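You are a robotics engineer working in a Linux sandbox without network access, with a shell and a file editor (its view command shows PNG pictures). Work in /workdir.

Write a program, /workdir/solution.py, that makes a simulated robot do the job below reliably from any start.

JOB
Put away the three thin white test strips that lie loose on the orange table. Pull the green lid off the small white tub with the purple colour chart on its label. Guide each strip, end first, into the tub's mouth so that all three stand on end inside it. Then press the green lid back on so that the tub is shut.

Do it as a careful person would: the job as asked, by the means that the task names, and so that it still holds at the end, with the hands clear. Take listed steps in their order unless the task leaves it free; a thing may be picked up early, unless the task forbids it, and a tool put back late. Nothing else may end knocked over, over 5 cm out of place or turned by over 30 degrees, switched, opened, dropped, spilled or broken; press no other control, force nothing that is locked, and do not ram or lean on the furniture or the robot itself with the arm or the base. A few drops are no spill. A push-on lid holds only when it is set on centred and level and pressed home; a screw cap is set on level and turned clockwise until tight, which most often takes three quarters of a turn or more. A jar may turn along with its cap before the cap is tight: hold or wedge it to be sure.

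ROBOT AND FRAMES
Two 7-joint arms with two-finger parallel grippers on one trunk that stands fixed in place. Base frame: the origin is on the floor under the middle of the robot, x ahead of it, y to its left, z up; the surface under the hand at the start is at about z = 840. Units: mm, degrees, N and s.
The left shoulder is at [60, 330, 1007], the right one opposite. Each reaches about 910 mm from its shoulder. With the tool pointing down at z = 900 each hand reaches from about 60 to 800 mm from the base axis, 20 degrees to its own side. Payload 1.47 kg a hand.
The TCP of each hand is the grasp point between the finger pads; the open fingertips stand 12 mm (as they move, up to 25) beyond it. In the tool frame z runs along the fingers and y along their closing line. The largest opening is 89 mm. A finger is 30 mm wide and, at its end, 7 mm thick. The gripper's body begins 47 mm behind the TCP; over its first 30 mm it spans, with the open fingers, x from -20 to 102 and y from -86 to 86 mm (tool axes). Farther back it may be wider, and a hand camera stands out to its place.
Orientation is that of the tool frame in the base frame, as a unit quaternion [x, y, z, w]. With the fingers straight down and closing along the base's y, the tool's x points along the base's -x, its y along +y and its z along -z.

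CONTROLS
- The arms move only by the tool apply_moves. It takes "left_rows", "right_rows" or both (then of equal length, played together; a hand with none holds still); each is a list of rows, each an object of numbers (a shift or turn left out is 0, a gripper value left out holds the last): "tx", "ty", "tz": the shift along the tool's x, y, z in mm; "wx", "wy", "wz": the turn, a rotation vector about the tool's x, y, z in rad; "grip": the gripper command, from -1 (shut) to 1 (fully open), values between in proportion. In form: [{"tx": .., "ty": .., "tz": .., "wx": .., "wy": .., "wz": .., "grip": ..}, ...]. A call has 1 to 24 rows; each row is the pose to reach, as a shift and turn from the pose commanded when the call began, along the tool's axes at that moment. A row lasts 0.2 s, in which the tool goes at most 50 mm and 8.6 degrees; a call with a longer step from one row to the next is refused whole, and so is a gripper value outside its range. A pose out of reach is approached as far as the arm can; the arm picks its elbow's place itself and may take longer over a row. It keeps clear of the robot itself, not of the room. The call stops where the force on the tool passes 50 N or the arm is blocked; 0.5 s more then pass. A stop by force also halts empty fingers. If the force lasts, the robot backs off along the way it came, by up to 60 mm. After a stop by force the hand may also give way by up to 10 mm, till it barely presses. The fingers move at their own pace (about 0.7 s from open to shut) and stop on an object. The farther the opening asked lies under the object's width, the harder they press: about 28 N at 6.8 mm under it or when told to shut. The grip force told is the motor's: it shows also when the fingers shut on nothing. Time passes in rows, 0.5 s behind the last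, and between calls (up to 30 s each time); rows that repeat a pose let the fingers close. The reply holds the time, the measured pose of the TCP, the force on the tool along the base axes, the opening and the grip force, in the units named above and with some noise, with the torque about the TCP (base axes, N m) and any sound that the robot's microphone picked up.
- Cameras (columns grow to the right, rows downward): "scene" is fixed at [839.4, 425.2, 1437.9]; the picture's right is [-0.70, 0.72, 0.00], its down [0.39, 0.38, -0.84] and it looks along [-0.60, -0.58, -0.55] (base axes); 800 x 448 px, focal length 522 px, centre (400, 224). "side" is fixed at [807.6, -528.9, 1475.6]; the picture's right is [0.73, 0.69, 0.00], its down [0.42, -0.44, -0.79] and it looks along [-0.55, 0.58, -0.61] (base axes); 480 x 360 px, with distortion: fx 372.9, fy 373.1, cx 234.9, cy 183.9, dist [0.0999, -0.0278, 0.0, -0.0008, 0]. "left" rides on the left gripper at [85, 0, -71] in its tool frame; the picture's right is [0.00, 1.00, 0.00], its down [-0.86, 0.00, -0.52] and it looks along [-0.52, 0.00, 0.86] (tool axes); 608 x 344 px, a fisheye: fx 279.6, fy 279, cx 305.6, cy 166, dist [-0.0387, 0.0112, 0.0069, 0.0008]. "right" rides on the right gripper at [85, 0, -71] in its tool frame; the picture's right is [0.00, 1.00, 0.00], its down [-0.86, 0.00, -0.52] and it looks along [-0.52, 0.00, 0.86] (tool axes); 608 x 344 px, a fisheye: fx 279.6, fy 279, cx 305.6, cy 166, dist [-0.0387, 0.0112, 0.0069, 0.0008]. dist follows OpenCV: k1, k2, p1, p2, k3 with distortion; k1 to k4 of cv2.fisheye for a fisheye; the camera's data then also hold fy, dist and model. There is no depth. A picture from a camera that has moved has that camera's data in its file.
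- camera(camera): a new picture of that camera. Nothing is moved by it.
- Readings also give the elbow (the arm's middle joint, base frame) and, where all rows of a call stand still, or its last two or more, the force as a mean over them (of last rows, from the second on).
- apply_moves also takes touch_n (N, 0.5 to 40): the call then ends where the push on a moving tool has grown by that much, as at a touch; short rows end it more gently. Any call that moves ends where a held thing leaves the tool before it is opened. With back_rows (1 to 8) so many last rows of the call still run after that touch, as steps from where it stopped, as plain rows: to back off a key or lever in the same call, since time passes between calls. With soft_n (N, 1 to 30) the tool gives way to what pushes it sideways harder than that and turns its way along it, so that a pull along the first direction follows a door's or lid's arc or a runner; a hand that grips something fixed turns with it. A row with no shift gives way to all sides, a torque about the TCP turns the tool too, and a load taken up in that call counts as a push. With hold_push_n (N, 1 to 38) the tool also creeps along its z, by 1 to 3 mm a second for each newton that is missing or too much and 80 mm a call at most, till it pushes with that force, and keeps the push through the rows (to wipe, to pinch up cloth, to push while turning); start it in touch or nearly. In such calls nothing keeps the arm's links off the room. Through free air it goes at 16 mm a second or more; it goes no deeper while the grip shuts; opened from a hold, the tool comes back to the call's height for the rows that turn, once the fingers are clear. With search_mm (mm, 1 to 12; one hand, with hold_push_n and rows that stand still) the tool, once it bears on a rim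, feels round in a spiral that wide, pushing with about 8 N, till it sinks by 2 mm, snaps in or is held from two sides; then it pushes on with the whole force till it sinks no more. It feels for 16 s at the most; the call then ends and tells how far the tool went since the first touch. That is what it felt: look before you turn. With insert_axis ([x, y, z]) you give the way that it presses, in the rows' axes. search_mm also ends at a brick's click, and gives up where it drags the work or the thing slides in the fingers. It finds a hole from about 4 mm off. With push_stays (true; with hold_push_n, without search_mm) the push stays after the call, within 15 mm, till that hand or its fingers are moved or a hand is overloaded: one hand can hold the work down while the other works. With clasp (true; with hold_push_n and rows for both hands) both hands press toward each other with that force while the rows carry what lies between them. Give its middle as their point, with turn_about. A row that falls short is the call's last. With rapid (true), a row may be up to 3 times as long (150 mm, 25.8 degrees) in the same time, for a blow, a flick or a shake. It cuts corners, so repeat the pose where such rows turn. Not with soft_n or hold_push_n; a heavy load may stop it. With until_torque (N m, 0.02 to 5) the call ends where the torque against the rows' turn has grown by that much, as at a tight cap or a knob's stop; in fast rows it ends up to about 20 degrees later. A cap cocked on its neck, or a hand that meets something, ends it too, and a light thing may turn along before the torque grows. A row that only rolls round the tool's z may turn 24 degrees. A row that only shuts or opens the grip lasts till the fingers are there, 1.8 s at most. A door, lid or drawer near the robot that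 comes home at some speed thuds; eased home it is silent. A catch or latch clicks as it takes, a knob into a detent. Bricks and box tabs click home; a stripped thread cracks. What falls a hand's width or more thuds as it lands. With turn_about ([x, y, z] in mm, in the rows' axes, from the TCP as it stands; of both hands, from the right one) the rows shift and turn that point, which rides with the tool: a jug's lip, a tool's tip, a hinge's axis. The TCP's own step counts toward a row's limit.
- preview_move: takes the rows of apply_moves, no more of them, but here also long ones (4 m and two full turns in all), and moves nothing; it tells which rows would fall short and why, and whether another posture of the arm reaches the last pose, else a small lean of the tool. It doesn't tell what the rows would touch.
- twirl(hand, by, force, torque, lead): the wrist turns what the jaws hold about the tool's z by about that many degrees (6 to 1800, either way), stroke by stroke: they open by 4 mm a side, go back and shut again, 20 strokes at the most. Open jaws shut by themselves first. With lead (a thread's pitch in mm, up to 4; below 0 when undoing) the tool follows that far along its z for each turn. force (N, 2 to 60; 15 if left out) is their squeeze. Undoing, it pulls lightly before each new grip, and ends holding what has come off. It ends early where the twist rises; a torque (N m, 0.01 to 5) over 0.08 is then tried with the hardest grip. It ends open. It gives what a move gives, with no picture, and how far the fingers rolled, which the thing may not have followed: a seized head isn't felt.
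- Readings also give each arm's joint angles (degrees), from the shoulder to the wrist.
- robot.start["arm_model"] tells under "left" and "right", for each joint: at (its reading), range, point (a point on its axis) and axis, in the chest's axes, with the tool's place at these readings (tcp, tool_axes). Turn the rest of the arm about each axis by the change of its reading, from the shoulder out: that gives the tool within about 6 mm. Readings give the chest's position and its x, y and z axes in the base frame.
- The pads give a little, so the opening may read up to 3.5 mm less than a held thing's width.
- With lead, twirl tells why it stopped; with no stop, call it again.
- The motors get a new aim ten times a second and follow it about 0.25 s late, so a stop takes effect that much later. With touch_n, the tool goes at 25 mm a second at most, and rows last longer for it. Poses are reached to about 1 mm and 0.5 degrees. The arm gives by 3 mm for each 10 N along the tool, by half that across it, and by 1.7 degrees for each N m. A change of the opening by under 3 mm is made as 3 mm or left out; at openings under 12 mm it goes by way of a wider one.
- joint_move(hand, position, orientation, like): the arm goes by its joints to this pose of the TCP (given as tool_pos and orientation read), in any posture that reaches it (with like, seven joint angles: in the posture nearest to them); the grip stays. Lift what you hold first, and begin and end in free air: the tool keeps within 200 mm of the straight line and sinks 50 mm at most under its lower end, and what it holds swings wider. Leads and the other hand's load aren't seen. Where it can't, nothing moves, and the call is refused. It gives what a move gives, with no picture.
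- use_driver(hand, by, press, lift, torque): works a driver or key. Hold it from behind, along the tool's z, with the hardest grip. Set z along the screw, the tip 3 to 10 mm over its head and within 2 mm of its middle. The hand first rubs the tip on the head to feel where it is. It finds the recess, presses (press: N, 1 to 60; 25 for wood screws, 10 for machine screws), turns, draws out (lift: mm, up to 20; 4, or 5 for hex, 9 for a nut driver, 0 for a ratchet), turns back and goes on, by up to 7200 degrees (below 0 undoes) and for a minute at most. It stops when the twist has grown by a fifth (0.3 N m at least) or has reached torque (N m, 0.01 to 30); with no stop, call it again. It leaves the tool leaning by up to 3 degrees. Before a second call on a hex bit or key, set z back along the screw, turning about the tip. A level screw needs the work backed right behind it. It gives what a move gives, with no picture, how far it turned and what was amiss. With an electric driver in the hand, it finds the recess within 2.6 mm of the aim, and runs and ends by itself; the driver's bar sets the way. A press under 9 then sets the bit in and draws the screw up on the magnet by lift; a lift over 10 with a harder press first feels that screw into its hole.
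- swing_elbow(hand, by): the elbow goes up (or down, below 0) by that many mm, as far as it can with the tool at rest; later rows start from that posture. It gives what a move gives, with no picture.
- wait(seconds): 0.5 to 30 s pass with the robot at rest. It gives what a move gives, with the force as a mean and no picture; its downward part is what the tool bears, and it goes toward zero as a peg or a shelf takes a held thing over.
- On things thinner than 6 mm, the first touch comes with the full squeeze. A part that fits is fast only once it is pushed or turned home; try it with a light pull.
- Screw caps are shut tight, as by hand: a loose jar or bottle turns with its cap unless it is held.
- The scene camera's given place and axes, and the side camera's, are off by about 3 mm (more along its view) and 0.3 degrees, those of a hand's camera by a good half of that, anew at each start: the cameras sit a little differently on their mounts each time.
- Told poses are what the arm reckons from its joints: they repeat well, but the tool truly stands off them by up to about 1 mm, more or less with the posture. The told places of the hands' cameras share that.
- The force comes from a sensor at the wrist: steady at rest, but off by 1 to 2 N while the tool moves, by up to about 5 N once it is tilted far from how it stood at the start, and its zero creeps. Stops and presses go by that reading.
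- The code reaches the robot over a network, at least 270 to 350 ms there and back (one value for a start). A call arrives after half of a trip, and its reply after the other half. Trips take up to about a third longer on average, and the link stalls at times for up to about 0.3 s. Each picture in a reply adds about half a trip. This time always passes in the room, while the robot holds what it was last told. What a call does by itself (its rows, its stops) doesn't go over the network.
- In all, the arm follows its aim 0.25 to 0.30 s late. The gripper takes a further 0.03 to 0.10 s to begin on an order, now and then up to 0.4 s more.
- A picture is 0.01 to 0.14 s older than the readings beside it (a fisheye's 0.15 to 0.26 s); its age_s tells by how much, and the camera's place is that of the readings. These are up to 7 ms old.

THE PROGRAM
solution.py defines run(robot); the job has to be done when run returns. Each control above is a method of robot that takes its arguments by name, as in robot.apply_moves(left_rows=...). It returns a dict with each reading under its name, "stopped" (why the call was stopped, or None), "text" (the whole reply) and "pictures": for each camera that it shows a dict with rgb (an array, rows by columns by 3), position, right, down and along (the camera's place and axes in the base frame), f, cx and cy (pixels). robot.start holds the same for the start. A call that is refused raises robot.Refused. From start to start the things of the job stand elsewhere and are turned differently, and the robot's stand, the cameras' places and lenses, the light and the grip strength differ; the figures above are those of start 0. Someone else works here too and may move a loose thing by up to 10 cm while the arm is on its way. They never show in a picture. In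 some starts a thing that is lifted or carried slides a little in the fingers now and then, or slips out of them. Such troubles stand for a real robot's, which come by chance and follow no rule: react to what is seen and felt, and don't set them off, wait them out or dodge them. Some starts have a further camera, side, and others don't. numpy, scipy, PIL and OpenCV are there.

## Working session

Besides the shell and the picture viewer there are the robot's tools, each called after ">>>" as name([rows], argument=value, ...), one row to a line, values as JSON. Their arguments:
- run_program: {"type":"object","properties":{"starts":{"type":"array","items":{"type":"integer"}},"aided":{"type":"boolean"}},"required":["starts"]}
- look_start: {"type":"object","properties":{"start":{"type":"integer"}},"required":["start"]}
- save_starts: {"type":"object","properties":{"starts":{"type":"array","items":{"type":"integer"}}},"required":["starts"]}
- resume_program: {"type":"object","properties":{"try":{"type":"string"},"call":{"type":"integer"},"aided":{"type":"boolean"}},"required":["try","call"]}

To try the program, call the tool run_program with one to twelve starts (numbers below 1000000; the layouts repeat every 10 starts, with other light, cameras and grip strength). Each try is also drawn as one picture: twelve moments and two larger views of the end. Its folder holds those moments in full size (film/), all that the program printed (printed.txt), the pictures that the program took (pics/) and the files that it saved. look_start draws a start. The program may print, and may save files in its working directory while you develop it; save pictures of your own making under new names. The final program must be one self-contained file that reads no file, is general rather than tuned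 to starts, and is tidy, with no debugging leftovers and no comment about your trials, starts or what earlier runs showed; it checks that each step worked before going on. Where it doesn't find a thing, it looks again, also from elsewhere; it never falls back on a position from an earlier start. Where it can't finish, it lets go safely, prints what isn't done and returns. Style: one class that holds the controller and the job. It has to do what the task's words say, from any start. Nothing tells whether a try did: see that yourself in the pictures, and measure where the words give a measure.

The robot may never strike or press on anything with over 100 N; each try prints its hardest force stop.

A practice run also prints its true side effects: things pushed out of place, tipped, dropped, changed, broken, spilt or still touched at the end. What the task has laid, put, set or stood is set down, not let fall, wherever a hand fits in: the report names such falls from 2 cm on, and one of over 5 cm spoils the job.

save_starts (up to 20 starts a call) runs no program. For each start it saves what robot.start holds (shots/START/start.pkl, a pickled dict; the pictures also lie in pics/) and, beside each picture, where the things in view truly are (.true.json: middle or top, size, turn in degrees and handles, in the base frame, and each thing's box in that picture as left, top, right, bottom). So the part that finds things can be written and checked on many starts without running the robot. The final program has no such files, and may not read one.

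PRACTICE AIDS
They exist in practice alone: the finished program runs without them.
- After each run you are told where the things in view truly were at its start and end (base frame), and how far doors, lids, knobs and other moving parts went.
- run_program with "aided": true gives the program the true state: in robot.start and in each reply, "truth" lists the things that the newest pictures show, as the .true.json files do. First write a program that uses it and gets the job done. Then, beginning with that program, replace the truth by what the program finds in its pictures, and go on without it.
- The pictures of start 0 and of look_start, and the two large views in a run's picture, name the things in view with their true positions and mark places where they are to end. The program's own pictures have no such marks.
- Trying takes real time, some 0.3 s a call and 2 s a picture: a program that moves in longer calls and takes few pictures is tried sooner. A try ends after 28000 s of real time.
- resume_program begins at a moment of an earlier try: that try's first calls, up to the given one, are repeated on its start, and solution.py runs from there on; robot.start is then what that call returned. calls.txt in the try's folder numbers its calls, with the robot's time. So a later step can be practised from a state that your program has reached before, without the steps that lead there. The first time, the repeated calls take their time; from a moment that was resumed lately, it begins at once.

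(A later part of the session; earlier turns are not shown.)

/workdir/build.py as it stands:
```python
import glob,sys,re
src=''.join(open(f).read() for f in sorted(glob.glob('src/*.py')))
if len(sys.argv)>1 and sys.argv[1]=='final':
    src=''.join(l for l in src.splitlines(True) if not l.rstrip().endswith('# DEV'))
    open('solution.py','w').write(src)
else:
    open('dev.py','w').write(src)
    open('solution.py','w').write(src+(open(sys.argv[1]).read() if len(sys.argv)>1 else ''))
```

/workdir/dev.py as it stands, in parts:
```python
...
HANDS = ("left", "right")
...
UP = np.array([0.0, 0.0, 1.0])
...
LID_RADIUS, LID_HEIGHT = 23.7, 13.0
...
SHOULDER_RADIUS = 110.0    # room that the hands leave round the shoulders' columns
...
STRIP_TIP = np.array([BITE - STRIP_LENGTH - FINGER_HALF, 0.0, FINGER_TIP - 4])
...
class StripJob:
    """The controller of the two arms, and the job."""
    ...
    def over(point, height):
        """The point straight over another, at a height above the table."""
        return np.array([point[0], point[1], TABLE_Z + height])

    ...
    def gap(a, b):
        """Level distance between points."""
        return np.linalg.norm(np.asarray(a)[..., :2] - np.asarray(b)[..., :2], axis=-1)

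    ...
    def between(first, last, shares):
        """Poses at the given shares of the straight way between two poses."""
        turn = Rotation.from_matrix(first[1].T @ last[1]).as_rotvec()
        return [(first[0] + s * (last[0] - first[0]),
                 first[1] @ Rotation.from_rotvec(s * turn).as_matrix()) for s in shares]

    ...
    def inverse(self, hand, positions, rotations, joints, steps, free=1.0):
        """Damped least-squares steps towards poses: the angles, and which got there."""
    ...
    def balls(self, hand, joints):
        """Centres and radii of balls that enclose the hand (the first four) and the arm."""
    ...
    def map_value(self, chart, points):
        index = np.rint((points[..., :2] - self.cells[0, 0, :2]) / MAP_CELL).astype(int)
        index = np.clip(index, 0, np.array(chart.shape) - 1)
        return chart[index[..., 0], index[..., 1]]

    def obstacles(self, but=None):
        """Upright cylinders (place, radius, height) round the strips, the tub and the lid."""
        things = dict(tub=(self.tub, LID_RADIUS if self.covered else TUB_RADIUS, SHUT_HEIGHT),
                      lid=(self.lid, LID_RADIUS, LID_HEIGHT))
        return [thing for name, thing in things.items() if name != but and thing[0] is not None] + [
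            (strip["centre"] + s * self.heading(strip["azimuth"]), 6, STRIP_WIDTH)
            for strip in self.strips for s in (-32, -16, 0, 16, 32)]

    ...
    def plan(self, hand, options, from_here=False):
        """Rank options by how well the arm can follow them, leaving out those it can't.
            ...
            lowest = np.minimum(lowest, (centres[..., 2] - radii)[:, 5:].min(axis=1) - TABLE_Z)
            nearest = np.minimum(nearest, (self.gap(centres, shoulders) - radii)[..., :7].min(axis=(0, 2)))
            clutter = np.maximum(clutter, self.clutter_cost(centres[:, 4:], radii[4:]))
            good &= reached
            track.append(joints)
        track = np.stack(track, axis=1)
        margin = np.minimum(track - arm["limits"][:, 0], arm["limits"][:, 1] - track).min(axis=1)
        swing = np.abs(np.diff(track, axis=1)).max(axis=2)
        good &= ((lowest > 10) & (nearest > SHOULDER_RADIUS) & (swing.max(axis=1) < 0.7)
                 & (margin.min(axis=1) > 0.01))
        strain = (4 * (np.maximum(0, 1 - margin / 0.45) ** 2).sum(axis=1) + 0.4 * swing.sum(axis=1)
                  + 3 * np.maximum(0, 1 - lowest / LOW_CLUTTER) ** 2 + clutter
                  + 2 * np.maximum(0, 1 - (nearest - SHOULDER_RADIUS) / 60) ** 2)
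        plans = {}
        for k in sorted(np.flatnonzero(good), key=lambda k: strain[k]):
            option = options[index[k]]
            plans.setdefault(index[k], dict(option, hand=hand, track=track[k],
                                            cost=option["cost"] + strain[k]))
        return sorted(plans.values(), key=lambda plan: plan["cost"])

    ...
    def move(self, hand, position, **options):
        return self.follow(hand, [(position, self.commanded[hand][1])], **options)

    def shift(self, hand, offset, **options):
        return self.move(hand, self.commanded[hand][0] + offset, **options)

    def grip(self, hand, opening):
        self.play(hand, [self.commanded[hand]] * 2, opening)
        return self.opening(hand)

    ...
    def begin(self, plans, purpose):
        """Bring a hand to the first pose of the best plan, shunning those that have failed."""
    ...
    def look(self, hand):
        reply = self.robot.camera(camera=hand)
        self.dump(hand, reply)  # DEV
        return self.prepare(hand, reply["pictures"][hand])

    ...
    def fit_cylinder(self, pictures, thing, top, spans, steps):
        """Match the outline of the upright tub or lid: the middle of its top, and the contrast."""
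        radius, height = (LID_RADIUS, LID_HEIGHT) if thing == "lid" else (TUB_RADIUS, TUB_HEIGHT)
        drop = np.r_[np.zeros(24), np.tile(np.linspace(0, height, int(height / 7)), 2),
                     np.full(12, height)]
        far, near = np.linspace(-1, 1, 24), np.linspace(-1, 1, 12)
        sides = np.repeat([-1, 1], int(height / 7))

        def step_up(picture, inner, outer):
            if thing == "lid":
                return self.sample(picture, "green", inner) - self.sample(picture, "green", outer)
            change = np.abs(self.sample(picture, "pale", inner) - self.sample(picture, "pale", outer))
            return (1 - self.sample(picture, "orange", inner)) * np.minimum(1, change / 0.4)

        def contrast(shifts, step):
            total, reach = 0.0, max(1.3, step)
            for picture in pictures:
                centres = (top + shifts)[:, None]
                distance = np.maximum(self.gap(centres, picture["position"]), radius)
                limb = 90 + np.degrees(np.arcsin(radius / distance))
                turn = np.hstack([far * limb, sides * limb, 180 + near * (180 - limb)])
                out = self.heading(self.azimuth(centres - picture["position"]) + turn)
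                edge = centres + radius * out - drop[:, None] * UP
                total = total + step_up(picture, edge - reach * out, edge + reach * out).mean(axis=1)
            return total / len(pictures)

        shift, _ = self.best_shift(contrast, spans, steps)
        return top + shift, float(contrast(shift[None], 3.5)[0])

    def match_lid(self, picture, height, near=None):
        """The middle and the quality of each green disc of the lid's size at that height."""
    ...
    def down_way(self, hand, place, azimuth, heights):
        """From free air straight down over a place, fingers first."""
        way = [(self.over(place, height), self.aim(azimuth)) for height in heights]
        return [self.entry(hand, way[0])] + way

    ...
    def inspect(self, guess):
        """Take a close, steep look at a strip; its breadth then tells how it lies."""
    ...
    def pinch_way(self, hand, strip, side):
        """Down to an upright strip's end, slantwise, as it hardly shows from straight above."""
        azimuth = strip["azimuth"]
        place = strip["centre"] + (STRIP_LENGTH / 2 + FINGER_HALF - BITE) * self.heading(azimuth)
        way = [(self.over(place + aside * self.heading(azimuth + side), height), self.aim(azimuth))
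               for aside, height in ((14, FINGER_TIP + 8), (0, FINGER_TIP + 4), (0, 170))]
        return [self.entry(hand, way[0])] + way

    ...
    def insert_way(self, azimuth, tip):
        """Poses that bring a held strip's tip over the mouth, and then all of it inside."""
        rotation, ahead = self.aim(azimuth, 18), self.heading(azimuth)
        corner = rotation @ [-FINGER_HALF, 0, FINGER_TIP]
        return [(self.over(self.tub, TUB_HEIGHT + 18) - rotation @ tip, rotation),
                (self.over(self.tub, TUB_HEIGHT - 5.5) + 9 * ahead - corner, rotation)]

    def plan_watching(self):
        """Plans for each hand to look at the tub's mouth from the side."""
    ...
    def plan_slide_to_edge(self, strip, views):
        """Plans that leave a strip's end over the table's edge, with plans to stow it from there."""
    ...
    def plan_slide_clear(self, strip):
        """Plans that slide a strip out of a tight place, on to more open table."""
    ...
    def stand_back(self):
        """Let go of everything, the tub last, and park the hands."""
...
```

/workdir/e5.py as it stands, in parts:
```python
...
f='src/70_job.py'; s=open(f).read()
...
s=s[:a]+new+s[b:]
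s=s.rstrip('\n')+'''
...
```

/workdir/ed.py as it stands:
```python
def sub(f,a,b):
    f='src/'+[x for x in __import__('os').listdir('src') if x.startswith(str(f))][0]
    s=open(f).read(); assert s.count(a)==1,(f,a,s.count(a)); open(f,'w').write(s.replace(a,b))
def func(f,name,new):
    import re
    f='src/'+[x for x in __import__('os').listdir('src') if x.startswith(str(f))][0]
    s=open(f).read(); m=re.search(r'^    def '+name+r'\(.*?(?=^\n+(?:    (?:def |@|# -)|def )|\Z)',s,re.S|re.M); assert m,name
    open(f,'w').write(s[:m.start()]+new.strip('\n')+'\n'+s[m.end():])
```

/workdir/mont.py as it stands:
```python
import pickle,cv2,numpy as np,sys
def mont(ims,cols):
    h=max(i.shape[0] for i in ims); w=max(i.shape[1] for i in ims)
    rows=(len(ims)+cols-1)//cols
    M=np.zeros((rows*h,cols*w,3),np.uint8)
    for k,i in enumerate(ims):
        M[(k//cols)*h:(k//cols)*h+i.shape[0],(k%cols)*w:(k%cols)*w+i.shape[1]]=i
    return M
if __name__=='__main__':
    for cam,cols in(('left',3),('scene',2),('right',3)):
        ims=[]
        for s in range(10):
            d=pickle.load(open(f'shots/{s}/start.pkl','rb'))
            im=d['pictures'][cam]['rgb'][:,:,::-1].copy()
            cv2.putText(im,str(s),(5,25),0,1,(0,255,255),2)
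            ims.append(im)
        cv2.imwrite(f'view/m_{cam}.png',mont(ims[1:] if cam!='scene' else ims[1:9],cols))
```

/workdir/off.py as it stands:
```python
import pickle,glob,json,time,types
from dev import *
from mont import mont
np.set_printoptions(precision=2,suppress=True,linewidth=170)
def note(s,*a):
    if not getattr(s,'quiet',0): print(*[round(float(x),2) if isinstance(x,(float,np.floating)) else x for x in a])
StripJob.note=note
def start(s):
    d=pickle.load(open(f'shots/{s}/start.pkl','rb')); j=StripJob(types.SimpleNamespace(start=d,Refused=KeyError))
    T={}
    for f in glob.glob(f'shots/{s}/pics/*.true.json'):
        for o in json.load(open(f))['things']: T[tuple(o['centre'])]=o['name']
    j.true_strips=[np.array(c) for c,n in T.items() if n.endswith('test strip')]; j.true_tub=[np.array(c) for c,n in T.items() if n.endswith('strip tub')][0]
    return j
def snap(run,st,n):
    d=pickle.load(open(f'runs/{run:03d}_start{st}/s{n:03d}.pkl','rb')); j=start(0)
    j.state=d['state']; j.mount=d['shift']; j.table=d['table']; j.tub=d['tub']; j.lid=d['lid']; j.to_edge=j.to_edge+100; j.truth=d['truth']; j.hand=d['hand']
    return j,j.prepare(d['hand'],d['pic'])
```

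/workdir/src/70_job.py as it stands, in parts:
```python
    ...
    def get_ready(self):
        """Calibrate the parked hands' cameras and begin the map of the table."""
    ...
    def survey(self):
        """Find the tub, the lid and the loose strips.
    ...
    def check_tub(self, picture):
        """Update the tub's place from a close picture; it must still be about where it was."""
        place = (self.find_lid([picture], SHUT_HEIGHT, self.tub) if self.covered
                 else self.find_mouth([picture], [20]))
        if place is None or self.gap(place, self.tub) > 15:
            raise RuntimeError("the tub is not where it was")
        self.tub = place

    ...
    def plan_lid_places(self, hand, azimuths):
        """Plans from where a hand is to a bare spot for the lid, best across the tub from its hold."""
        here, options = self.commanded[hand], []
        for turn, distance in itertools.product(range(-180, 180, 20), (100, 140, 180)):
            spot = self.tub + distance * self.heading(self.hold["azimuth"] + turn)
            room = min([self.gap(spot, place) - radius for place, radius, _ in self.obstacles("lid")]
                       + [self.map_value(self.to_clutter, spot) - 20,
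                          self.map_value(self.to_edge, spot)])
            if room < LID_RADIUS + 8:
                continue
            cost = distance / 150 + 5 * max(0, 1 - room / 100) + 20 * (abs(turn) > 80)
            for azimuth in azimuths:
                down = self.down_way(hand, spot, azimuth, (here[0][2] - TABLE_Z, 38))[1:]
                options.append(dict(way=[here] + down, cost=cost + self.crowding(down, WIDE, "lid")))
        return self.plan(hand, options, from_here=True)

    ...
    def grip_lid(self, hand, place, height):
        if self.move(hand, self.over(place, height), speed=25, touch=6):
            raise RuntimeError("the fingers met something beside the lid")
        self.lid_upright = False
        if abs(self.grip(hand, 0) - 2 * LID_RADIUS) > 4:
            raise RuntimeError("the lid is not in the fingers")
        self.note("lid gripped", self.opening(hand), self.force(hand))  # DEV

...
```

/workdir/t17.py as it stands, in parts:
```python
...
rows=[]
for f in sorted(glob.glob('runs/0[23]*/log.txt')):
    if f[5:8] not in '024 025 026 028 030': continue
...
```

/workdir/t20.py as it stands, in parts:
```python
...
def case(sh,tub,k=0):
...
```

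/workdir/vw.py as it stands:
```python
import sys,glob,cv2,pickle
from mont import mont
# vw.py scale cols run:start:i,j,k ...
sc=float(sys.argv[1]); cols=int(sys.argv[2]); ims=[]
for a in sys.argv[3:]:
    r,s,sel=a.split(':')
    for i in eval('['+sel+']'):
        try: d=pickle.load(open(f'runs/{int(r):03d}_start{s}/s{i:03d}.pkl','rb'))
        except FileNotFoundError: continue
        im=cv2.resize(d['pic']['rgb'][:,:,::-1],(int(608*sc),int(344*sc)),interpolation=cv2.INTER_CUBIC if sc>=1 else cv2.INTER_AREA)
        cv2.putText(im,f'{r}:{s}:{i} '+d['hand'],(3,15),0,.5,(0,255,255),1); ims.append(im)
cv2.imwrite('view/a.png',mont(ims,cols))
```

```bash
cd /workdir && sed -i '$d' t20.py && cat >> t20.py <<'EOF'
    t=time.time(); P=j.plan_slide_to_edge(s,j.plan_watching()); print('  edge',[(p['hand'],round(float(p['cost']),1)) for p in P][:3],time.time()-t)
    if not P: print('  clear',[(p['hand'],round(float(p['cost']),1)) for p in j.plan_slide_clear(s)][:3])
    for a in (-90,-60,0,30,60):
        w=j.pinch_way('left',s,90); i=j.insert_way(a,STRIP_TIP); P=j.plan('left',[dict(way=w,cost=0)]); q=P[0]['track'][-1:]; o=[]
        for p,R in j.between(w[-1],i[0],np.arange(1,7)/6):
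            q,ok=j.inverse('left',p[None],R[None],q,5); o.append((int(ok[0]),*np.degrees(q[0,4:]).round().astype(int).tolist()))
        print(a,o)
case([50,50],[564,112]); case([50,50],[594,227])
j=J; j.tub=j.over([310,286],91); P=j.plan('left',[dict(way=j.down_way('left',j.tub,90,(135,91)),cost=0)]); c,r=j.balls('left',P[0]['track']); print((j.gap(c,j.arms['left']['points'][0])-r).min(axis=0)[:8],c[-1,6])
EOF
python3 t20.py | sed 's/array//g' | grep -v "ins \|both"
```

```text
case [50 50] [564, 112] [('left', -60, 6.8), ('left', -90, 7.4), ('left', 30, 8.6), ('left', -120, 12.4)]
  left pick [(-10, 0.4, ([ 12.,   6.,   1., 102.,  -0.,  71.,   3.]))]
  right pick []
  edge [('left', 5.7), ('left', 5.9), ('left', 6.6)] 6.448405981063843
-90 [(1, 10, 59, -15), (1, 26, 51, -37), (1, 44, 50, -63), (1, 60, 56, -88), (1, 71, 67, -108), (1, 76, 81, -124)]
-60 [(1, 6, 56, -7), (1, 18, 42, -22), (1, 36, 32, -45), (1, 63, 28, -75), (1, 87, 34, -105), (1, 101, 47, -127)]
0 [(1, -3, 55, 8), (1, -9, 39, 17), (1, -22, 24, 32), (1, -52, 12, 63), (1, -98, 13, 112), (1, -120, 28, 138)]
30 [(1, -7, 57, 16), (1, -20, 45, 35), (1, -39, 39, 59), (1, -60, 42, 86), (1, -76, 52, 108), (1, -86, 68, 124)]
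60 [(1, -11, 60, 23), (1, -26, 55, 48), (1, -43, 58, 74), (1, -56, 69, 96), (1, -64, 84, 113), (1, -70, 99, 126)]
case [50 50] [594, 227] []
  left pick [(-10, 0.4, ([ 12.,   6.,   1., 102.,  -0.,  71.,   3.]))]
  right pick []
  edge [('left', 16.3)] 1.1590502262115479
-90 [(1, 11, 60, -17), (1, 27, 54, -42), (1, 44, 56, -69), (1, 57, 65, -92), (1, 66, 79, -111), (1, 70, 94, -125)]
-60 [(1, 7, 57, -10), (1, 19, 44, -28), (1, 39, 37, -53), (1, 61, 38, -82), (1, 79, 47, -107), (1, 89, 62, -125)]
0 [(1, -2, 55, 6), (1, -6, 38, 10), (1, -15, 21, 19), (1, -38, 4, 42), (0, -60, -29, 80), (1, -32, -46, 74)]
30 [(1, -7, 57, 14), (1, -18, 44, 29), (1, -37, 34, 51), (1, -61, 32, 79), (1, -83, 38, 106), (1, -96, 52, 126)]
60 [(1, -11, 60, 21), (1, -26, 53, 43), (1, -43, 53, 68), (1, -58, 60, 91), (1, -68, 72, 110), (1, -74, 86, 125)]
[208.66 183.66 193.66 224.81 208.66 203.66 117.7   47.47] [ 235.19  299.17 1177.86]
```

```bash
cd /workdir && cat > e8.py <<'EOF'
from ed import *
sub('70','''            room = min([self.gap(spot, place) - radius for place, radius, _ in self.obstacles("lid")]
                       + [self.map_value(self.to_clutter, spot) - 20,
                          self.map_value(self.to_edge, spot)])
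''','''            near = min(self.gap(spot, place) - radius for place, radius, _ in self.obstacles("lid"))
            room = min(near, self.map_value(self.to_clutter, spot) - 20,
                       self.map_value(self.to_edge, spot))
''')
sub('70','20 * (abs(turn) > 80)','20 * (abs(turn) > 80 or near < 65)')
sub('30','(nearest > SHOULDER_RADIUS)','(nearest > 0.8 * SHOULDER_RADIUS)')
sub('30','''/ 60) ** 2)''','''/ 60) ** 2
                  + 20 * (nearest < SHOULDER_RADIUS))''')
EOF
grep -q "near < 65" src/70_job.py || python3 e8.py
cat > x5.py <<'EOF'


def run(robot):
    j = StripJob(robot)
    r = np.random.default_rng(int(robot.start["pictures"]["left"]["rgb"].sum()))
    j.stand_back(); j.get_ready(); j.survey()
    S = max(j.strips, key=lambda s: s["centre"][1])["centre"]
    while 1:
        o = r.uniform(-118, 118, 2)
        if S[0] > 490 and r.random() < 0.5: o = np.array([r.uniform(78, 95), r.uniform(-35, 10)])
        if np.hypot(*o) > 70 and S[0] + o[0] > j.edge[0] + 28: break
    T = S[:2] + o; print("tub to", T.round(), o.round())
    plans = [p for h in HANDS for p in j.plan(h, [dict(way=j.down_way(h, j.tub, a, (135, 101)) + j.down_way(h, T, a, (110,))[1:], cost=0) for a in range(0, 360, 30)])]
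    h = j.begin(plans, "x")["hand"]
    j.move(h, j.over(j.tub, 135), opening=64); j.check_tub(j.look(h)); j.grip_lid(h, j.tub, 101)
    j.shift(h, 9 * UP, speed=20); j.move(h, j.over(T, 110), speed=100); j.shift(h, -14 * UP, speed=5, touch=3); j.grip(h, 75)
    j.stand_back(); j.tub = None
    j.run()
EOF
python3 build.py x5.py
```

```text
(no output)
```

>>> run_program(starts=[8,18,28,38,3,6,10,19], aided=true)

```text
start 8: the program ran to its end; ended at 520 s after 241 calls; force stops 0; side effects: strip tub was pushed out of place; picture: runs/035_start8/film.png
truly, at the start (base frame, mm): chlorine strip tub middle [613.0, 315.0, 884.0], turned 126.0 degrees; chlorine test strip middle [514.0, 223.0, 842.0], turned -10.0 degrees; chlorine test strip middle [534.0, -17.0, 842.0], turned 170.0 degrees; chlorine test strip middle [554.0, -127.0, 842.0], turned -10.0 degrees; lab beaker middle [710.0, -110.0, 887.0], turned -90.0 degrees; sample cell middle [700.0, 70.0, 872.0], turned -90.0 degrees; sample cell middle [712.0, 32.0, 872.0], turned -90.0 degrees
truly, at the end (base frame, mm): chlorine strip tub middle [427.0, 128.0, 884.0], turned 125.0 degrees; chlorine test strip middle [437.0, 128.0, 880.0], turned -142.0 degrees; chlorine test strip middle [426.0, 125.0, 879.0], turned 140.0 degrees; chlorine test strip middle [427.0, 121.0, 879.0], turned -130.0 degrees; chlorine strip tub lid middle [427.0, 128.0, 924.0], turned 126.0 degrees; biofilm spray trigger middle [710.0, -423.0, 1065.0], turned to -0.0 degrees (shut 0.0, open 20.0)
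truly, parts that move: biofilm spray trigger turns from 0 (shut) to 20 (open) degrees: -0 at the start, -0 to -0 on the way, -0 at the end; power key slides from 0 (shut) to 2 (open) mm: -0 at the start, -0 to -0 on the way, -0 at the end; zero key slides from 0 (shut) to 2 (open) mm: -0 at the start, -0 to -0 on the way, -0 at the end; read key slides from 0 (shut) to 2 (open) mm: -0 at the start, -0 to -0 on the way, -0 at the end; meter hood turns from 0 (shut) to 105 (open) degrees: -0 at the start, -0 to -0 on the way, -0 at the end
tub to [425. 127.] [-89. -94.]
Setback: no strip lies where one was seen.
Setback: no strip lies where one was seen.
Setback: no strip lies where one was seen.
Done: the strips stand in the tub and it is shut.

start 18: the program ran to its end; ended at 408 s after 188 calls; force stops 0; side effects: strip tub was pushed out of place; picture: runs/035_start18/film.png
truly, at the start (base frame, mm): chlorine strip tub middle [613.0, 315.0, 884.0], turned 126.0 degrees; chlorine test strip middle [514.0, 223.0, 842.0], turned -10.0 degrees; chlorine test strip middle [534.0, -17.0, 842.0], turned 170.0 degrees; chlorine test strip middle [554.0, -127.0, 842.0], turned -10.0 degrees; chlorine strip tub lid middle [613.0, 315.0, 924.0], turned 126.0 degrees; sample cell middle [700.0, 70.0, 872.0], turned -90.0 degrees; sample cell middle [712.0, 32.0, 872.0], turned -90.0 degrees; lab beaker middle [710.0, -110.0, 887.0], turned -90.0 degrees
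truly, at the end (base frame, mm): chlorine strip tub middle [427.0, 136.0, 884.0], turned 126.0 degrees; chlorine strip tub lid middle [427.0, 136.0, 924.0], turned 126.0 degrees; biofilm spray trigger middle [710.0, -423.0, 1065.0], turned to -0.0 degrees (shut 0.0, open 20.0)
truly, parts that move: biofilm spray trigger turns from 0 (shut) to 20 (open) degrees: -0 at the start, -0 to -0 on the way, -0 at the end; power key slides from 0 (shut) to 2 (open) mm: -0 at the start, -0 to -0 on the way, -0 at the end; zero key slides from 0 (shut) to 2 (open) mm: -0 at the start, -0 to -0 on the way, -0 at the end; read key slides from 0 (shut) to 2 (open) mm: -0 at the start, -0 to -0 on the way, -0 at the end; meter hood turns from 0 (shut) to 105 (open) degrees: -0 at the start, -0 to -0 on the way, -0 at the end
tub to [429. 137.] [-85. -85.]
Setback: no strip lies where one was seen.
Done: the strips stand in the tub and it is shut.

start 28: the program ran to its end; ended at 789 s after 372 calls; force stops 0; side effects: strip tub was pushed out of place; picture: runs/035_start28/film.png
truly, at the start (base frame, mm): chlorine strip tub middle [613.0, 315.0, 884.0], turned 126.0 degrees; chlorine test strip middle [514.0, 223.0, 842.0], turned -10.0 degrees; chlorine test strip middle [534.0, -17.0, 842.0], turned 170.0 degrees; chlorine test strip middle [554.0, -127.0, 842.0], turned -10.0 degrees; chlorine strip tub lid middle [613.0, 315.0, 924.0], turned 126.0 degrees
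truly, at the end (base frame, mm): chlorine strip tub middle [600.0, 193.0, 884.0], turned 124.0 degrees; chlorine test strip middle [602.0, 193.0, 878.0], turned 40.0 degrees; chlorine test strip middle [601.0, 197.0, 879.0], turned -178.0 degrees; chlorine test strip middle [597.0, 193.0, 878.0], turned 163.0 degrees; biofilm spray trigger middle [710.0, -423.0, 1065.0], turned to -0.0 degrees (shut 0.0, open 20.0); chlorine strip tub lid middle [600.0, 193.0, 924.0], turned 138.0 degrees
truly, parts that move: biofilm spray trigger turns from 0 (shut) to 20 (open) degrees: -0 at the start, -0 to -0 on the way, -0 at the end; power key slides from 0 (shut) to 2 (open) mm: -0 at the start, -0 to -0 on the way, -0 at the end; zero key slides from 0 (shut) to 2 (open) mm: -0 at the start, -0 to -0 on the way, -0 at the end; read key slides from 0 (shut) to 2 (open) mm: -0 at the start, -0 to -0 on the way, -0 at the end; meter hood turns from 0 (shut) to 105 (open) degrees: -0 at the start, -0 to -0 on the way, -0 at the end
tub to [598. 193.] [ 84. -27.]
Setback: the tub is not where it was.
Setback: something slipped from the left hand.
Setback: something slipped from the left hand.
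Setback: something slipped from the right hand.
Setback: something slipped from the right hand.
Setback: something slipped from the left hand.
Setback: no strip lies where one was seen.
Setback: no strip lies where one was seen.
Done: the strips stand in the tub and it is shut.

start 38: the program ran to its end; ended at 436 s after 196 calls; force stops 0; side effects: strip tub was pushed out of place; picture: runs/035_start38/film.png
truly, at the start (base frame, mm): chlorine strip tub middle [613.0, 315.0, 884.0], turned 126.0 degrees; chlorine test strip middle [514.0, 223.0, 842.0], turned -10.0 degrees; chlorine test strip middle [534.0, -17.0, 842.0], turned 170.0 degrees; chlorine test strip middle [554.0, -127.0, 842.0], turned -10.0 degrees; chlorine strip tub lid middle [613.0, 315.0, 924.0], turned 126.0 degrees; lab beaker middle [710.0, -110.0, 887.0], turned -90.0 degrees
truly, at the end (base frame, mm): chlorine strip tub middle [604.0, 230.0, 884.0], turned 124.0 degrees; chlorine test strip middle [605.0, 224.0, 878.0], turned 89.0 degrees; chlorine test strip middle [612.0, 238.0, 880.0], turned -108.0 degrees; chlorine test strip middle [604.0, 229.0, 878.0], turned -11.0 degrees; biofilm spray trigger middle [710.0, -423.0, 1065.0], turned to -0.0 degrees (shut 0.0, open 20.0); chlorine strip tub lid middle [604.0, 230.0, 924.0], turned 126.0 degrees
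truly, parts that move: biofilm spray trigger turns from 0 (shut) to 20 (open) degrees: -0 at the start, -0 to -0 on the way, -0 at the end; power key slides from 0 (shut) to 2 (open) mm: -0 at the start, -0 to -0 on the way, -0 at the end; zero key slides from 0 (shut) to 2 (open) mm: -0 at the start, -0 to -0 on the way, -0 at the end; read key slides from 0 (shut) to 2 (open) mm: -0 at the start, -0 to -0 on the way, -0 at the end; meter hood turns from 0 (shut) to 105 (open) degrees: -0 at the start, -0 to -0 on the way, -0 at the end
tub to [603. 229.] [90.  7.]
Setback: no strip lies where one was seen.
Done: the strips stand in the tub and it is shut.

start 3: the program ran to its end; ended at 388 s after 180 calls; force stops 0; side effects: none; picture: runs/035_start3/film.png
truly, at the start (base frame, mm): chlorine strip tub middle [423.0, 147.0, 884.0], turned -121.0 degrees; chlorine test strip middle [414.0, 223.0, 842.0], turned -10.0 degrees; chlorine test strip middle [434.0, -17.0, 842.0], turned 170.0 degrees; chlorine test strip middle [454.0, -127.0, 842.0], turned -10.0 degrees; chlorine strip tub lid middle [423.0, 147.0, 924.0], turned -121.0 degrees; scrubbing brush middle [600.0, 383.0, 882.0], turned -86.0 degrees; lab beaker middle [610.0, -110.0, 887.0], turned -90.0 degrees; grout brush middle [614.0, 198.0, 848.0], turned -90.0 degrees; sample cell middle [600.0, 70.0, 872.0], turned -90.0 degrees; sample cell middle [624.0, -6.0, 872.0], turned -90.0 degrees; sample cell middle [612.0, 32.0, 872.0], turned -90.0 degrees; biofilm spray trigger middle [610.0, -423.0, 1065.0], turned to -0.0 degrees (shut 0.0, open 20.0); power key middle [610.0, -282.0, 878.0], slid to -0.0 (shut 0.0, open 2.0); zero key middle [610.0, -310.0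, 878.0], slid to -0.0 (shut 0.0, open 2.0)
truly, at the end (base frame, mm): chlorine strip tub middle [418.0, 111.0, 884.0], turned -120.0 degrees; chlorine test strip middle [420.0, 109.0, 878.0], turned -45.0 degrees; chlorine test strip middle [409.0, 113.0, 880.0], turned 110.0 degrees; chlorine test strip middle [412.0, 112.0, 879.0], turned 162.0 degrees; biofilm spray trigger middle [610.0, -423.0, 1065.0], turned to -0.0 degrees (shut 0.0, open 20.0); chlorine strip tub lid middle [418.0, 111.0, 924.0], turned -120.0 degrees; biofilm spray middle [610.0, -460.0, 975.0], turned -90.0 degrees; scrubbing brush middle [600.0, 383.0, 882.0], turned -86.0 degrees; read key middle [610.0, -338.0, 878.0], slid to -0.0 (shut 0.0, open 2.0); zero key middle [610.0, -310.0, 878.0], slid to -0.0 (shut 0.0, open 2.0); power key middle [610.0, -282.0, 878.0], slid to -0.0 (shut 0.0, open 2.0)
truly, parts that move: biofilm spray trigger turns from 0 (shut) to 20 (open) degrees: -0 at the start, -0 to -0 on the way, -0 at the end; power key slides from 0 (shut) to 2 (open) mm: -0 at the start, -0 to -0 on the way, -0 at the end; zero key slides from 0 (shut) to 2 (open) mm: -0 at the start, -0 to -0 on the way, -0 at the end; read key slides from 0 (shut) to 2 (open) mm: -0 at the start, -0 to -0 on the way, -0 at the end; meter hood turns from 0 (shut) to 105 (open) degrees: -0 at the start, -0 to -0 on the way, -0 at the end
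tub to [418. 107.] [   5. -113.]
Done: the strips stand in the tub and it is shut.

start 6: the program ran to its end; ended at 419 s after 193 calls; force stops 0; side effects: strip tub was pushed out of place; picture: runs/035_start6/film.png
truly, at the start (base frame, mm): chlorine strip tub middle [386.0, 123.0, 884.0], turned -117.0 degrees; chlorine test strip middle [464.0, 223.0, 842.0], turned -10.0 degrees; chlorine test strip middle [484.0, -17.0, 842.0], turned 170.0 degrees; chlorine test strip middle [504.0, -127.0, 842.0], turned -10.0 degrees; chlorine strip tub lid middle [386.0, 123.0, 924.0], turned -117.0 degrees; lab beaker middle [660.0, -110.0, 887.0], turned -90.0 degrees; sample cell middle [674.0, -6.0, 872.0], turned -90.0 degrees; sample cell middle [662.0, 32.0, 872.0], turned -90.0 degrees; sample cell middle [650.0, 70.0, 872.0], turned -90.0 degrees
truly, at the end (base frame, mm): chlorine strip tub middle [541.0, 124.0, 884.0], turned -117.0 degrees; chlorine test strip middle [543.0, 126.0, 878.0], turned 78.0 degrees; biofilm spray trigger middle [660.0, -423.0, 1065.0], turned to -0.0 degrees (shut 0.0, open 20.0); chlorine strip tub lid middle [541.0, 124.0, 924.0], turned -162.0 degrees; biofilm spray middle [660.0, -460.0, 975.0], turned -90.0 degrees
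truly, parts that move: biofilm spray trigger turns from 0 (shut) to 20 (open) degrees: -0 at the start, -0 to -0 on the way, -0 at the end; power key slides from 0 (shut) to 2 (open) mm: -0 at the start, -0 to -0 on the way, -0 at the end; zero key slides from 0 (shut) to 2 (open) mm: -0 at the start, -0 to -0 on the way, -0 at the end; read key slides from 0 (shut) to 2 (open) mm: -0 at the start, -0 to -0 on the way, -0 at the end; meter hood turns from 0 (shut) to 105 (open) degrees: -0 at the start, -0 to -0 on the way, -0 at the end
tub to [540. 127.] [ 77. -90.]
Setback: no strip lies where one was seen.
Done: the strips stand in the tub and it is shut.

start 10: the program ran to its end; ended at 432 s after 193 calls; force stops 0; side effects: strip tub was pushed out of place; picture: runs/035_start10/film.png
truly, at the start (base frame, mm): chlorine strip tub middle [432.0, 51.0, 884.0], turned -18.0 degrees; chlorine test strip middle [464.0, 123.0, 842.0], turned -10.0 degrees; chlorine test strip middle [484.0, -117.0, 842.0], turned 170.0 degrees; chlorine test strip middle [504.0, -227.0, 842.0], turned -10.0 degrees; chlorine strip tub lid middle [432.0, 51.0, 924.0], turned -18.0 degrees; lab beaker middle [660.0, -210.0, 887.0], turned -90.0 degrees
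truly, at the end (base frame, mm): chlorine strip tub middle [551.0, 183.0, 884.0], turned -18.0 degrees; chlorine test strip middle [547.0, 191.0, 880.0], turned 60.0 degrees; chlorine test strip middle [556.0, 178.0, 880.0], turned 57.0 degrees; chlorine test strip middle [557.0, 184.0, 880.0], turned 87.0 degrees; biofilm spray trigger middle [660.0, -523.0, 1065.0], turned to -0.0 degrees (shut 0.0, open 20.0); chlorine strip tub lid middle [551.0, 183.0, 924.0], turned -15.0 degrees
truly, parts that move: biofilm spray trigger turns from 0 (shut) to 20 (open) degrees: -0 at the start, -0 to -0 on the way, -0 at the end; power key slides from 0 (shut) to 2 (open) mm: -0 at the start, -0 to -0 on the way, -0 at the end; zero key slides from 0 (shut) to 2 (open) mm: -0 at the start, -0 to -0 on the way, -0 at the end; read key slides from 0 (shut) to 2 (open) mm: -0 at the start, -0 to -0 on the way, -0 at the end; meter hood turns from 0 (shut) to 105 (open) degrees: -0 at the start, -0 to -0 on the way, -0 at the end
tub to [549. 188.] [87. 65.]
Setback: something slipped from the left hand.
Done: the strips stand in the tub and it is shut.

start 19: the program ran to its end; ended at 564 s after 242 calls; force stops 0; side effects: strip tub was pushed out of place; picture: runs/035_start19/film.png
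truly, at the start (base frame, mm): chlorine strip tub middle [495.0, 91.0, 884.0], turned 80.0 degrees; chlorine test strip middle [414.0, 173.0, 842.0], turned -10.0 degrees; chlorine test strip middle [434.0, -67.0, 842.0], turned 170.0 degrees; chlorine test strip middle [454.0, -177.0, 842.0], turned -10.0 degrees; chlorine strip tub lid middle [495.0, 91.0, 924.0], turned 80.0 degrees; lab beaker middle [610.0, -160.0, 887.0], turned -90.0 degrees; scrubbing brush middle [600.0, 333.0, 882.0], turned -86.0 degrees; grout brush middle [614.0, 148.0, 848.0], turned -90.0 degrees; sample cell middle [612.0, -18.0, 872.0], turned -90.0 degrees; sample cell middle [624.0, -56.0, 872.0], turned -90.0 degrees; sample cell middle [600.0, 20.0, 872.0], turned -90.0 degrees
truly, at the end (base frame, mm): chlorine strip tub middle [309.0, 211.0, 884.0], turned 79.0 degrees; chlorine test strip middle [314.0, 215.0, 880.0], turned -26.0 degrees; chlorine test strip middle [307.0, 216.0, 878.0], turned 98.0 degrees; chlorine test strip middle [311.0, 210.0, 878.0], turned -34.0 degrees; biofilm spray trigger middle [610.0, -473.0, 1065.0], turned to -0.0 degrees (shut 0.0, open 20.0); chlorine strip tub lid middle [309.0, 211.0, 924.0], turned 90.0 degrees; biofilm spray middle [610.0, -510.0, 975.0], turned -90.0 degrees; scrubbing brush middle [600.0, 333.0, 882.0], turned -86.0 degrees; zero key middle [610.0, -360.0, 878.0], slid to -0.0 (shut 0.0, open 2.0); read key middle [610.0, -388.0, 878.0], slid to -0.0 (shut 0.0, open 2.0); power key middle [610.0, -332.0, 878.0], slid to -0.0 (shut 0.0, open 2.0)
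truly, parts that move: biofilm spray trigger turns from 0 (shut) to 20 (open) degrees: -0 at the start, -0 to -0 on the way, -0 at the end; zero key slides from 0 (shut) to 2 (open) mm: -0 at the start, -0 to -0 on the way, -0 at the end; read key slides from 0 (shut) to 2 (open) mm: -0 at the start, -0 to -0 on the way, -0 at the end; power key slides from 0 (shut) to 2 (open) mm: -0 at the start, -0 to -0 on the way, -0 at the end; meter hood turns from 0 (shut) to 105 (open) degrees: -0 at the start, -0 to -0 on the way, -0 at the end
tub to [310. 211.] [-104.   42.]
Setback: no strip lies where one was seen.
Setback: something slipped from the right hand.
Done: the strips stand in the tub and it is shut.
```

```bash
cd /workdir; grep -B7 -A12 "not where it was" runs/035_start28/log.txt | grep -v "   strip" | sed -E "s/\['strip[^]]*\][^]]*\]//g" | cut -c1-170; grep -E "astray|swing (odd|ref)|short by|out of reach|begin slide" runs/035_*/log.txt | cut -c10-190
```

```text
56 begin hold the tub right 5.13 {'azimuth': 60} [  41.   38.   -1.   99.  149.   41. -159.]
56   pic 8 right
56    lid? 91.0 [596.7  192.35 931.  ] 0.76
59   pic 9 right
59    lid? 91.0 [593.85 187.35 931.  ] 0.69
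61   pic 10 right
61    lid? 91.0 None 0.5
61 SETBACK the tub is not where it was
71 begin park right 371.0 {} [-27. -35.  -0. 110.  20. 102.  98.]
72   pic 11 left
72   pic 12 right
72    lid? 91 [598.   194.15 931.  ] 0.77 0.98
72    lid? 91 [651.   582.15 931.  ] 0.51 0.3
72    lid? 91 [653.85 553.15 931.  ] 0.52 0.27
72    lid? 91 [594.15 175.8  931.  ] 0.49 0.51
72 survey [598.   194.15 931.  ] True None 3 0
78 begin get a view left 0.08 {'bearing': -9, 'elevation': 73} [ 14.  -8.  -0. 124.  -1.  56.   5.]
start19/log.txt:283 begin slide a strip left 6.5 {} [ 48.  -1.  11. 122.   0.  59.  13.]
start19/log.txt:303    astray left [-0.03  0.69 -3.4 ] 0.32 [ 0.1 -0.3  0.1] 4 {}
start19/log.txt:319    astray left [-0.13 -1.03 -3.7 ] 0.29 [ 0.2 -0.2  0. ] 4 {}
start19/log.txt:332    astray left [-0.23  0.66 -3.5 ] 0.28 [ 0.  -0.1 -0.2] 4 {}
start28/log.txt:754    astray left [ 0.75 -0.15  2.9 ] 0.65 [0.  0.  0.1] 2 {}
start3/log.txt:352    astray left [-0.1  -0.15  2.95] 0.14 [-0.3  0.  -0.1] 2 {}
start8/log.txt:184 begin slide a strip right 11.99 {} [ 23. -19.   1. 140.   1.  59.  69.]
start8/log.txt:203    astray right [-0.05  0.13 -5.6 ] 0.12 [-0.2  0.2 -0.8] 4 {}
start8/log.txt:217    astray right [ 0.2  0.2 -5.6] 0.17 [-0.1  0.1 -0.5] 4 {}
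start8/log.txt:228    astray right [-0.3 -0.9 -3.3] 0.26 [-0.1  0.  -0.6] 4 {}
start8/log.txt:240    astray right [ 0.4  0.4 -3.8] 0.46 [ 0.   0.2 -0.4] 4 {}
start8/log.txt:512    astray right [ 2.97 -1.03  0.2 ] 0.3 [ 0.   1.  -0.3] 11 {}
```

```bash
cd /workdir && grep -E "camera|lid\? 91.0|holding" runs/035_start28/log.txt | head -14; python3 vw.py 1 2 35:28:9,10
```

```text
8 camera left [ 84.2  -0.4 -69.8] 0.36
8 camera right [ 82.2  -2.  -69.1] 0.38
18    lid? 91.0 [611.65 316.2  931.  ] 0.75
56    lid? 91.0 [596.7  192.35 931.  ] 0.76
59    lid? 91.0 [593.85 187.35 931.  ] 0.69
61    lid? 91.0 None 0.5
91    lid? 91.0 [598. 191. 931.] 0.76
93    lid? 91.0 [599.   189.65 931.  ] 0.76
96    lid? 91.0 [600.15 194.95 931.  ] 0.63
100 holding [600.15 194.95 931.  ] 41.2 [0.6 0.5 0.1]
105    lid? 91.0 [600.3 192.8 931. ] 0.87
542 holding [597.5  192.25 928.  ] 41.2 [0.9 0.5 0.6]
731 holding [597.25 191.95 928.  ] 41.2 [0.6 0.7 0.1]
```

View /workdir/view/a.png

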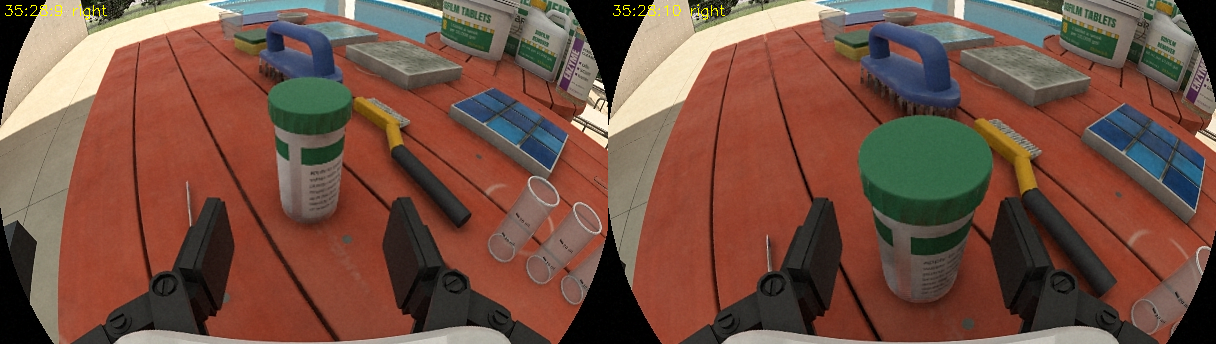

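```bash
cd /workdir && cat > t22.py <<'EOF'
from off import *
ims=[]
for n in (9,10):
    j,p=snap(35,28,n); print(j.tub,[o['centre'] for o in j.truth if o['name'].endswith('lid')],j.match_lid(p,91,j.tub))
    for sp in (0,8,16): print(sp,j.fit_cylinder([p],'lid',np.array([599,192,931.]),(sp,sp,0),(2,.5,.15)))
    ims.append(cv2.cvtColor((p['green']*255).astype(np.uint8),cv2.COLOR_GRAY2BGR)[50:320,200:450])
cv2.imwrite('view/a.png',np.hstack(ims)); print(p['rgb'][205,300:330:6],p['rgb'][150,300:330:10],np.median(p['rgb'][p['orange']>0],axis=0))
EOF
python3 t22.py
```

```text
[596.7  192.35 931.  ] [[601.0, 192.0, 924.0]] [(array([593.85, 187.35, 931.  ]), 0.6910497546195984)]
0 (array([599., 192., 931.]), 0.5672605633735657)
8 (array([593.8 , 187.35, 931.  ]), 0.6907616257667542)
16 (array([593.8 , 187.35, 931.  ]), 0.6907616257667542)
[593.85 187.35 931.  ] [[601.0, 192.0, 924.0]] [(array([595.2, 192.2, 931. ]), 0.48452386260032654)]
0 (array([599., 192., 931.]), 0.8851807117462158)
8 (array([595.2, 192.2, 931. ]), 0.48452386260032654)
16 (array([595.2, 192.2, 931. ]), 0.48452386260032654)
[[32 57 35]
 [31 60 38]
 [30 58 36]
 [32 57 35]
 [32 54 34]] [[ 55 104  71]
 [ 50 101  69]
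 [ 53 103  71]] [146.  67.  48.]
```

View /workdir/view/a.png

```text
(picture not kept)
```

```bash
cd /workdir && cat > t23.py <<'EOF'
from off import *
import re,dev,inspect,textwrap
from multiprocessing import Pool
src=textwrap.dedent(inspect.getsource(StripJob.fit_cylinder))
def variant(reaches,rad):
    s=src.replace('step_up(picture, edge - reach * out, edge + reach * out).mean(axis=1)',f'np.mean([step_up(picture, edge - r * out, edge + r * out).mean(axis=1) for r in ({reaches} if step<3 else [step])],axis=0)').replace('(LID_RADIUS, LID',f'({rad}, LID')
    g=dict(vars(dev)); exec(s,g); return g['fit_cylinder']
V={'now':StripJob.fit_cylinder,'r24.5':variant('[reach]',24.5),'r25':variant('[reach]',25),'multi':variant('[.6,1.2,1.8,2.4,3.0]',23.7),'multi24.5':variant('[.6,1.2,1.8,2.4,3.0]',24.5),'m3':variant('[1.3,2.1,2.9]',24.2)}
def work(f):
    run,st=map(int,re.findall(r'\d+',f)); out=[]; L=open(f).read().split('\n'); purpose=''
    for i,l in enumerate(L):
        if ' begin ' in l: purpose=l.split()[2]; k=0
        if ' pic ' not in l or purpose not in('hold','reach') or 'lid?' not in L[i+1]: continue
        k+=1; j,p=snap(run,st,int(l.split()[2])); j.quiet=1
        lid=[o for o in j.truth if o['name'].endswith('lid')]
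        if not lid: continue
        t=np.array(lid[0]['centre']); h=91 if t[2]>900 else 13
        for name,fn in V.items():
            j.fit_cylinder=types.MethodType(fn,j); m=max(j.match_lid(p,h,t),key=lambda m:m[1],default=(t+99,0))
            out.append((f'{purpose}{h}-{k}',name,j.gap(m[0],t),m[1],lid[0]))
    return out
R=sum(Pool(2).map(work,[f for f in sorted(glob.glob('runs/0[23]*/log.txt')) if f[5:8] in '024 025 026 028 030 035']),[])
print(R[0][4])
for k in sorted({r[0] for r in R}):
    for name in V:
        a=np.array([r[2:4] for r in R if r[:2]==(k,name)]); print(k,name,len(a),'err',np.percentile(a[:,0],[50,90,100]),'q',np.percentile(a[:,1],[0,10,50]))
EOF
OMP_NUM_THREADS=1 timeout 560 python3 t23.py
```

```text
{'name': 'chlorine strip tub lid', 'centre': [377.0, 143.0, 924.0], 'size': [48.0, 47.0, 13.0], 'yaw': 14.0, 'tilt': 0, 'foot_top_z': [918.0, 931.0]}
hold91-1 now 70 err [1.62 2.51 4.36] q [0.7  0.76 0.83]
hold91-1 r24.5 70 err [3.05 4.03 4.95] q [0.58 0.63 0.71]
hold91-1 r25 70 err [3.42 4.47 5.32] q [0.53 0.6  0.67]
hold91-1 multi 70 err [1.51 2.34 4.02] q [0.71 0.77 0.86]
hold91-1 multi24.5 70 err [3.16 4.47 5.46] q [0.58 0.69 0.72]
hold91-1 m3 70 err [2.63 4.29 4.86] q [0.61 0.71 0.76]
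hold91-2 now 70 err [ 3.98  6.39 11.58] q [0.39 0.71 0.8 ]
hold91-2 r24.5 70 err [ 4.79  7.25 12.19] q [0.3  0.52 0.62]
hold91-2 r25 70 err [ 5.37  7.71 12.31] q [0.27 0.43 0.53]
hold91-2 multi 70 err [ 3.77  6.45 11.06] q [0.38 0.72 0.85]
hold91-2 multi24.5 70 err [ 4.69  7.23 11.15] q [0.36 0.52 0.64]
hold91-2 m3 70 err [ 4.15  6.8  11.42] q [0.38 0.65 0.75]
hold91-3 now 68 err [1.49 2.79 5.8 ] q [0.48 0.65 0.83]
hold91-3 r24.5 68 err [3.86 5.62 6.29] q [0.47 0.55 0.62]
hold91-3 r25 68 err [4.44 6.03 6.82] q [0.51 0.54 0.58]
hold91-3 multi 68 err [1.18 2.28 5.6 ] q [0.63 0.69 0.89]
hold91-3 multi24.5 68 err [3.89 5.98 6.77] q [0.56 0.6  0.64]
hold91-3 m3 68 err [2.26 5.36 7.1 ] q [0.55 0.61 0.72]
reach13-1 now 68 err [1.14 1.93 2.8 ] q [0.82 0.91 0.96]
reach13-1 r24.5 68 err [2.32 3.13 4.16] q [0.66 0.69 0.74]
reach13-1 r25 68 err [2.89 3.69 5.1 ] q [0.57 0.58 0.61]
reach13-1 multi 68 err [1.03 1.92 2.52] q [0.87 0.93 0.99]
reach13-1 multi24.5 68 err [2.02 2.86 3.64] q [0.72 0.74 0.77]
reach13-1 m3 68 err [1.09 2.09 2.87] q [0.79 0.83 0.91]
reach13-2 now 67 err [1.65 2.77 4.35] q [0.71 0.82 0.95]
reach13-2 r24.5 67 err [3.63 4.24 5.32] q [0.57 0.61 0.67]
reach13-2 r25 67 err [4.09 4.9  5.69] q [0.5  0.53 0.57]
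reach13-2 multi 67 err [1.83 2.82 4.19] q [0.72 0.8  0.94]
reach13-2 multi24.5 67 err [3.2  4.   5.22] q [0.66 0.69 0.71]
reach13-2 m3 67 err [2.29 3.02 4.61] q [0.68 0.71 0.79]
reach13-3 now 1 err [1.2 1.2 1.2] q [0.98 0.98 0.98]
reach13-3 r24.5 1 err [1.23 1.23 1.23] q [0.82 0.82 0.82]
reach13-3 r25 1 err [1.99 1.99 1.99] q [0.65 0.65 0.65]
reach13-3 multi 1 err [1.17 1.17 1.17] q [0.98 0.98 0.98]
reach13-3 multi24.5 1 err [1.35 1.35 1.35] q [0.86 0.86 0.86]
reach13-3 m3 1 err [0.71 0.71 0.71] q [0.98 0.98 0.98]
reach91-1 now 65 err [0.87 1.58 6.8 ] q [0.76 0.86 0.88]
reach91-1 r24.5 65 err [2.79 3.88 7.34] q [0.68 0.72 0.78]
reach91-1 r25 65 err [2.89 4.3  7.45] q [0.63 0.69 0.75]
reach91-1 multi 65 err [0.85 1.46 6.42] q [0.81 0.86 0.88]
reach91-1 multi24.5 65 err [2.58 3.92 7.24] q [0.69 0.72 0.78]
reach91-1 m3 65 err [0.99 3.65 6.43] q [0.7  0.75 0.89]
```

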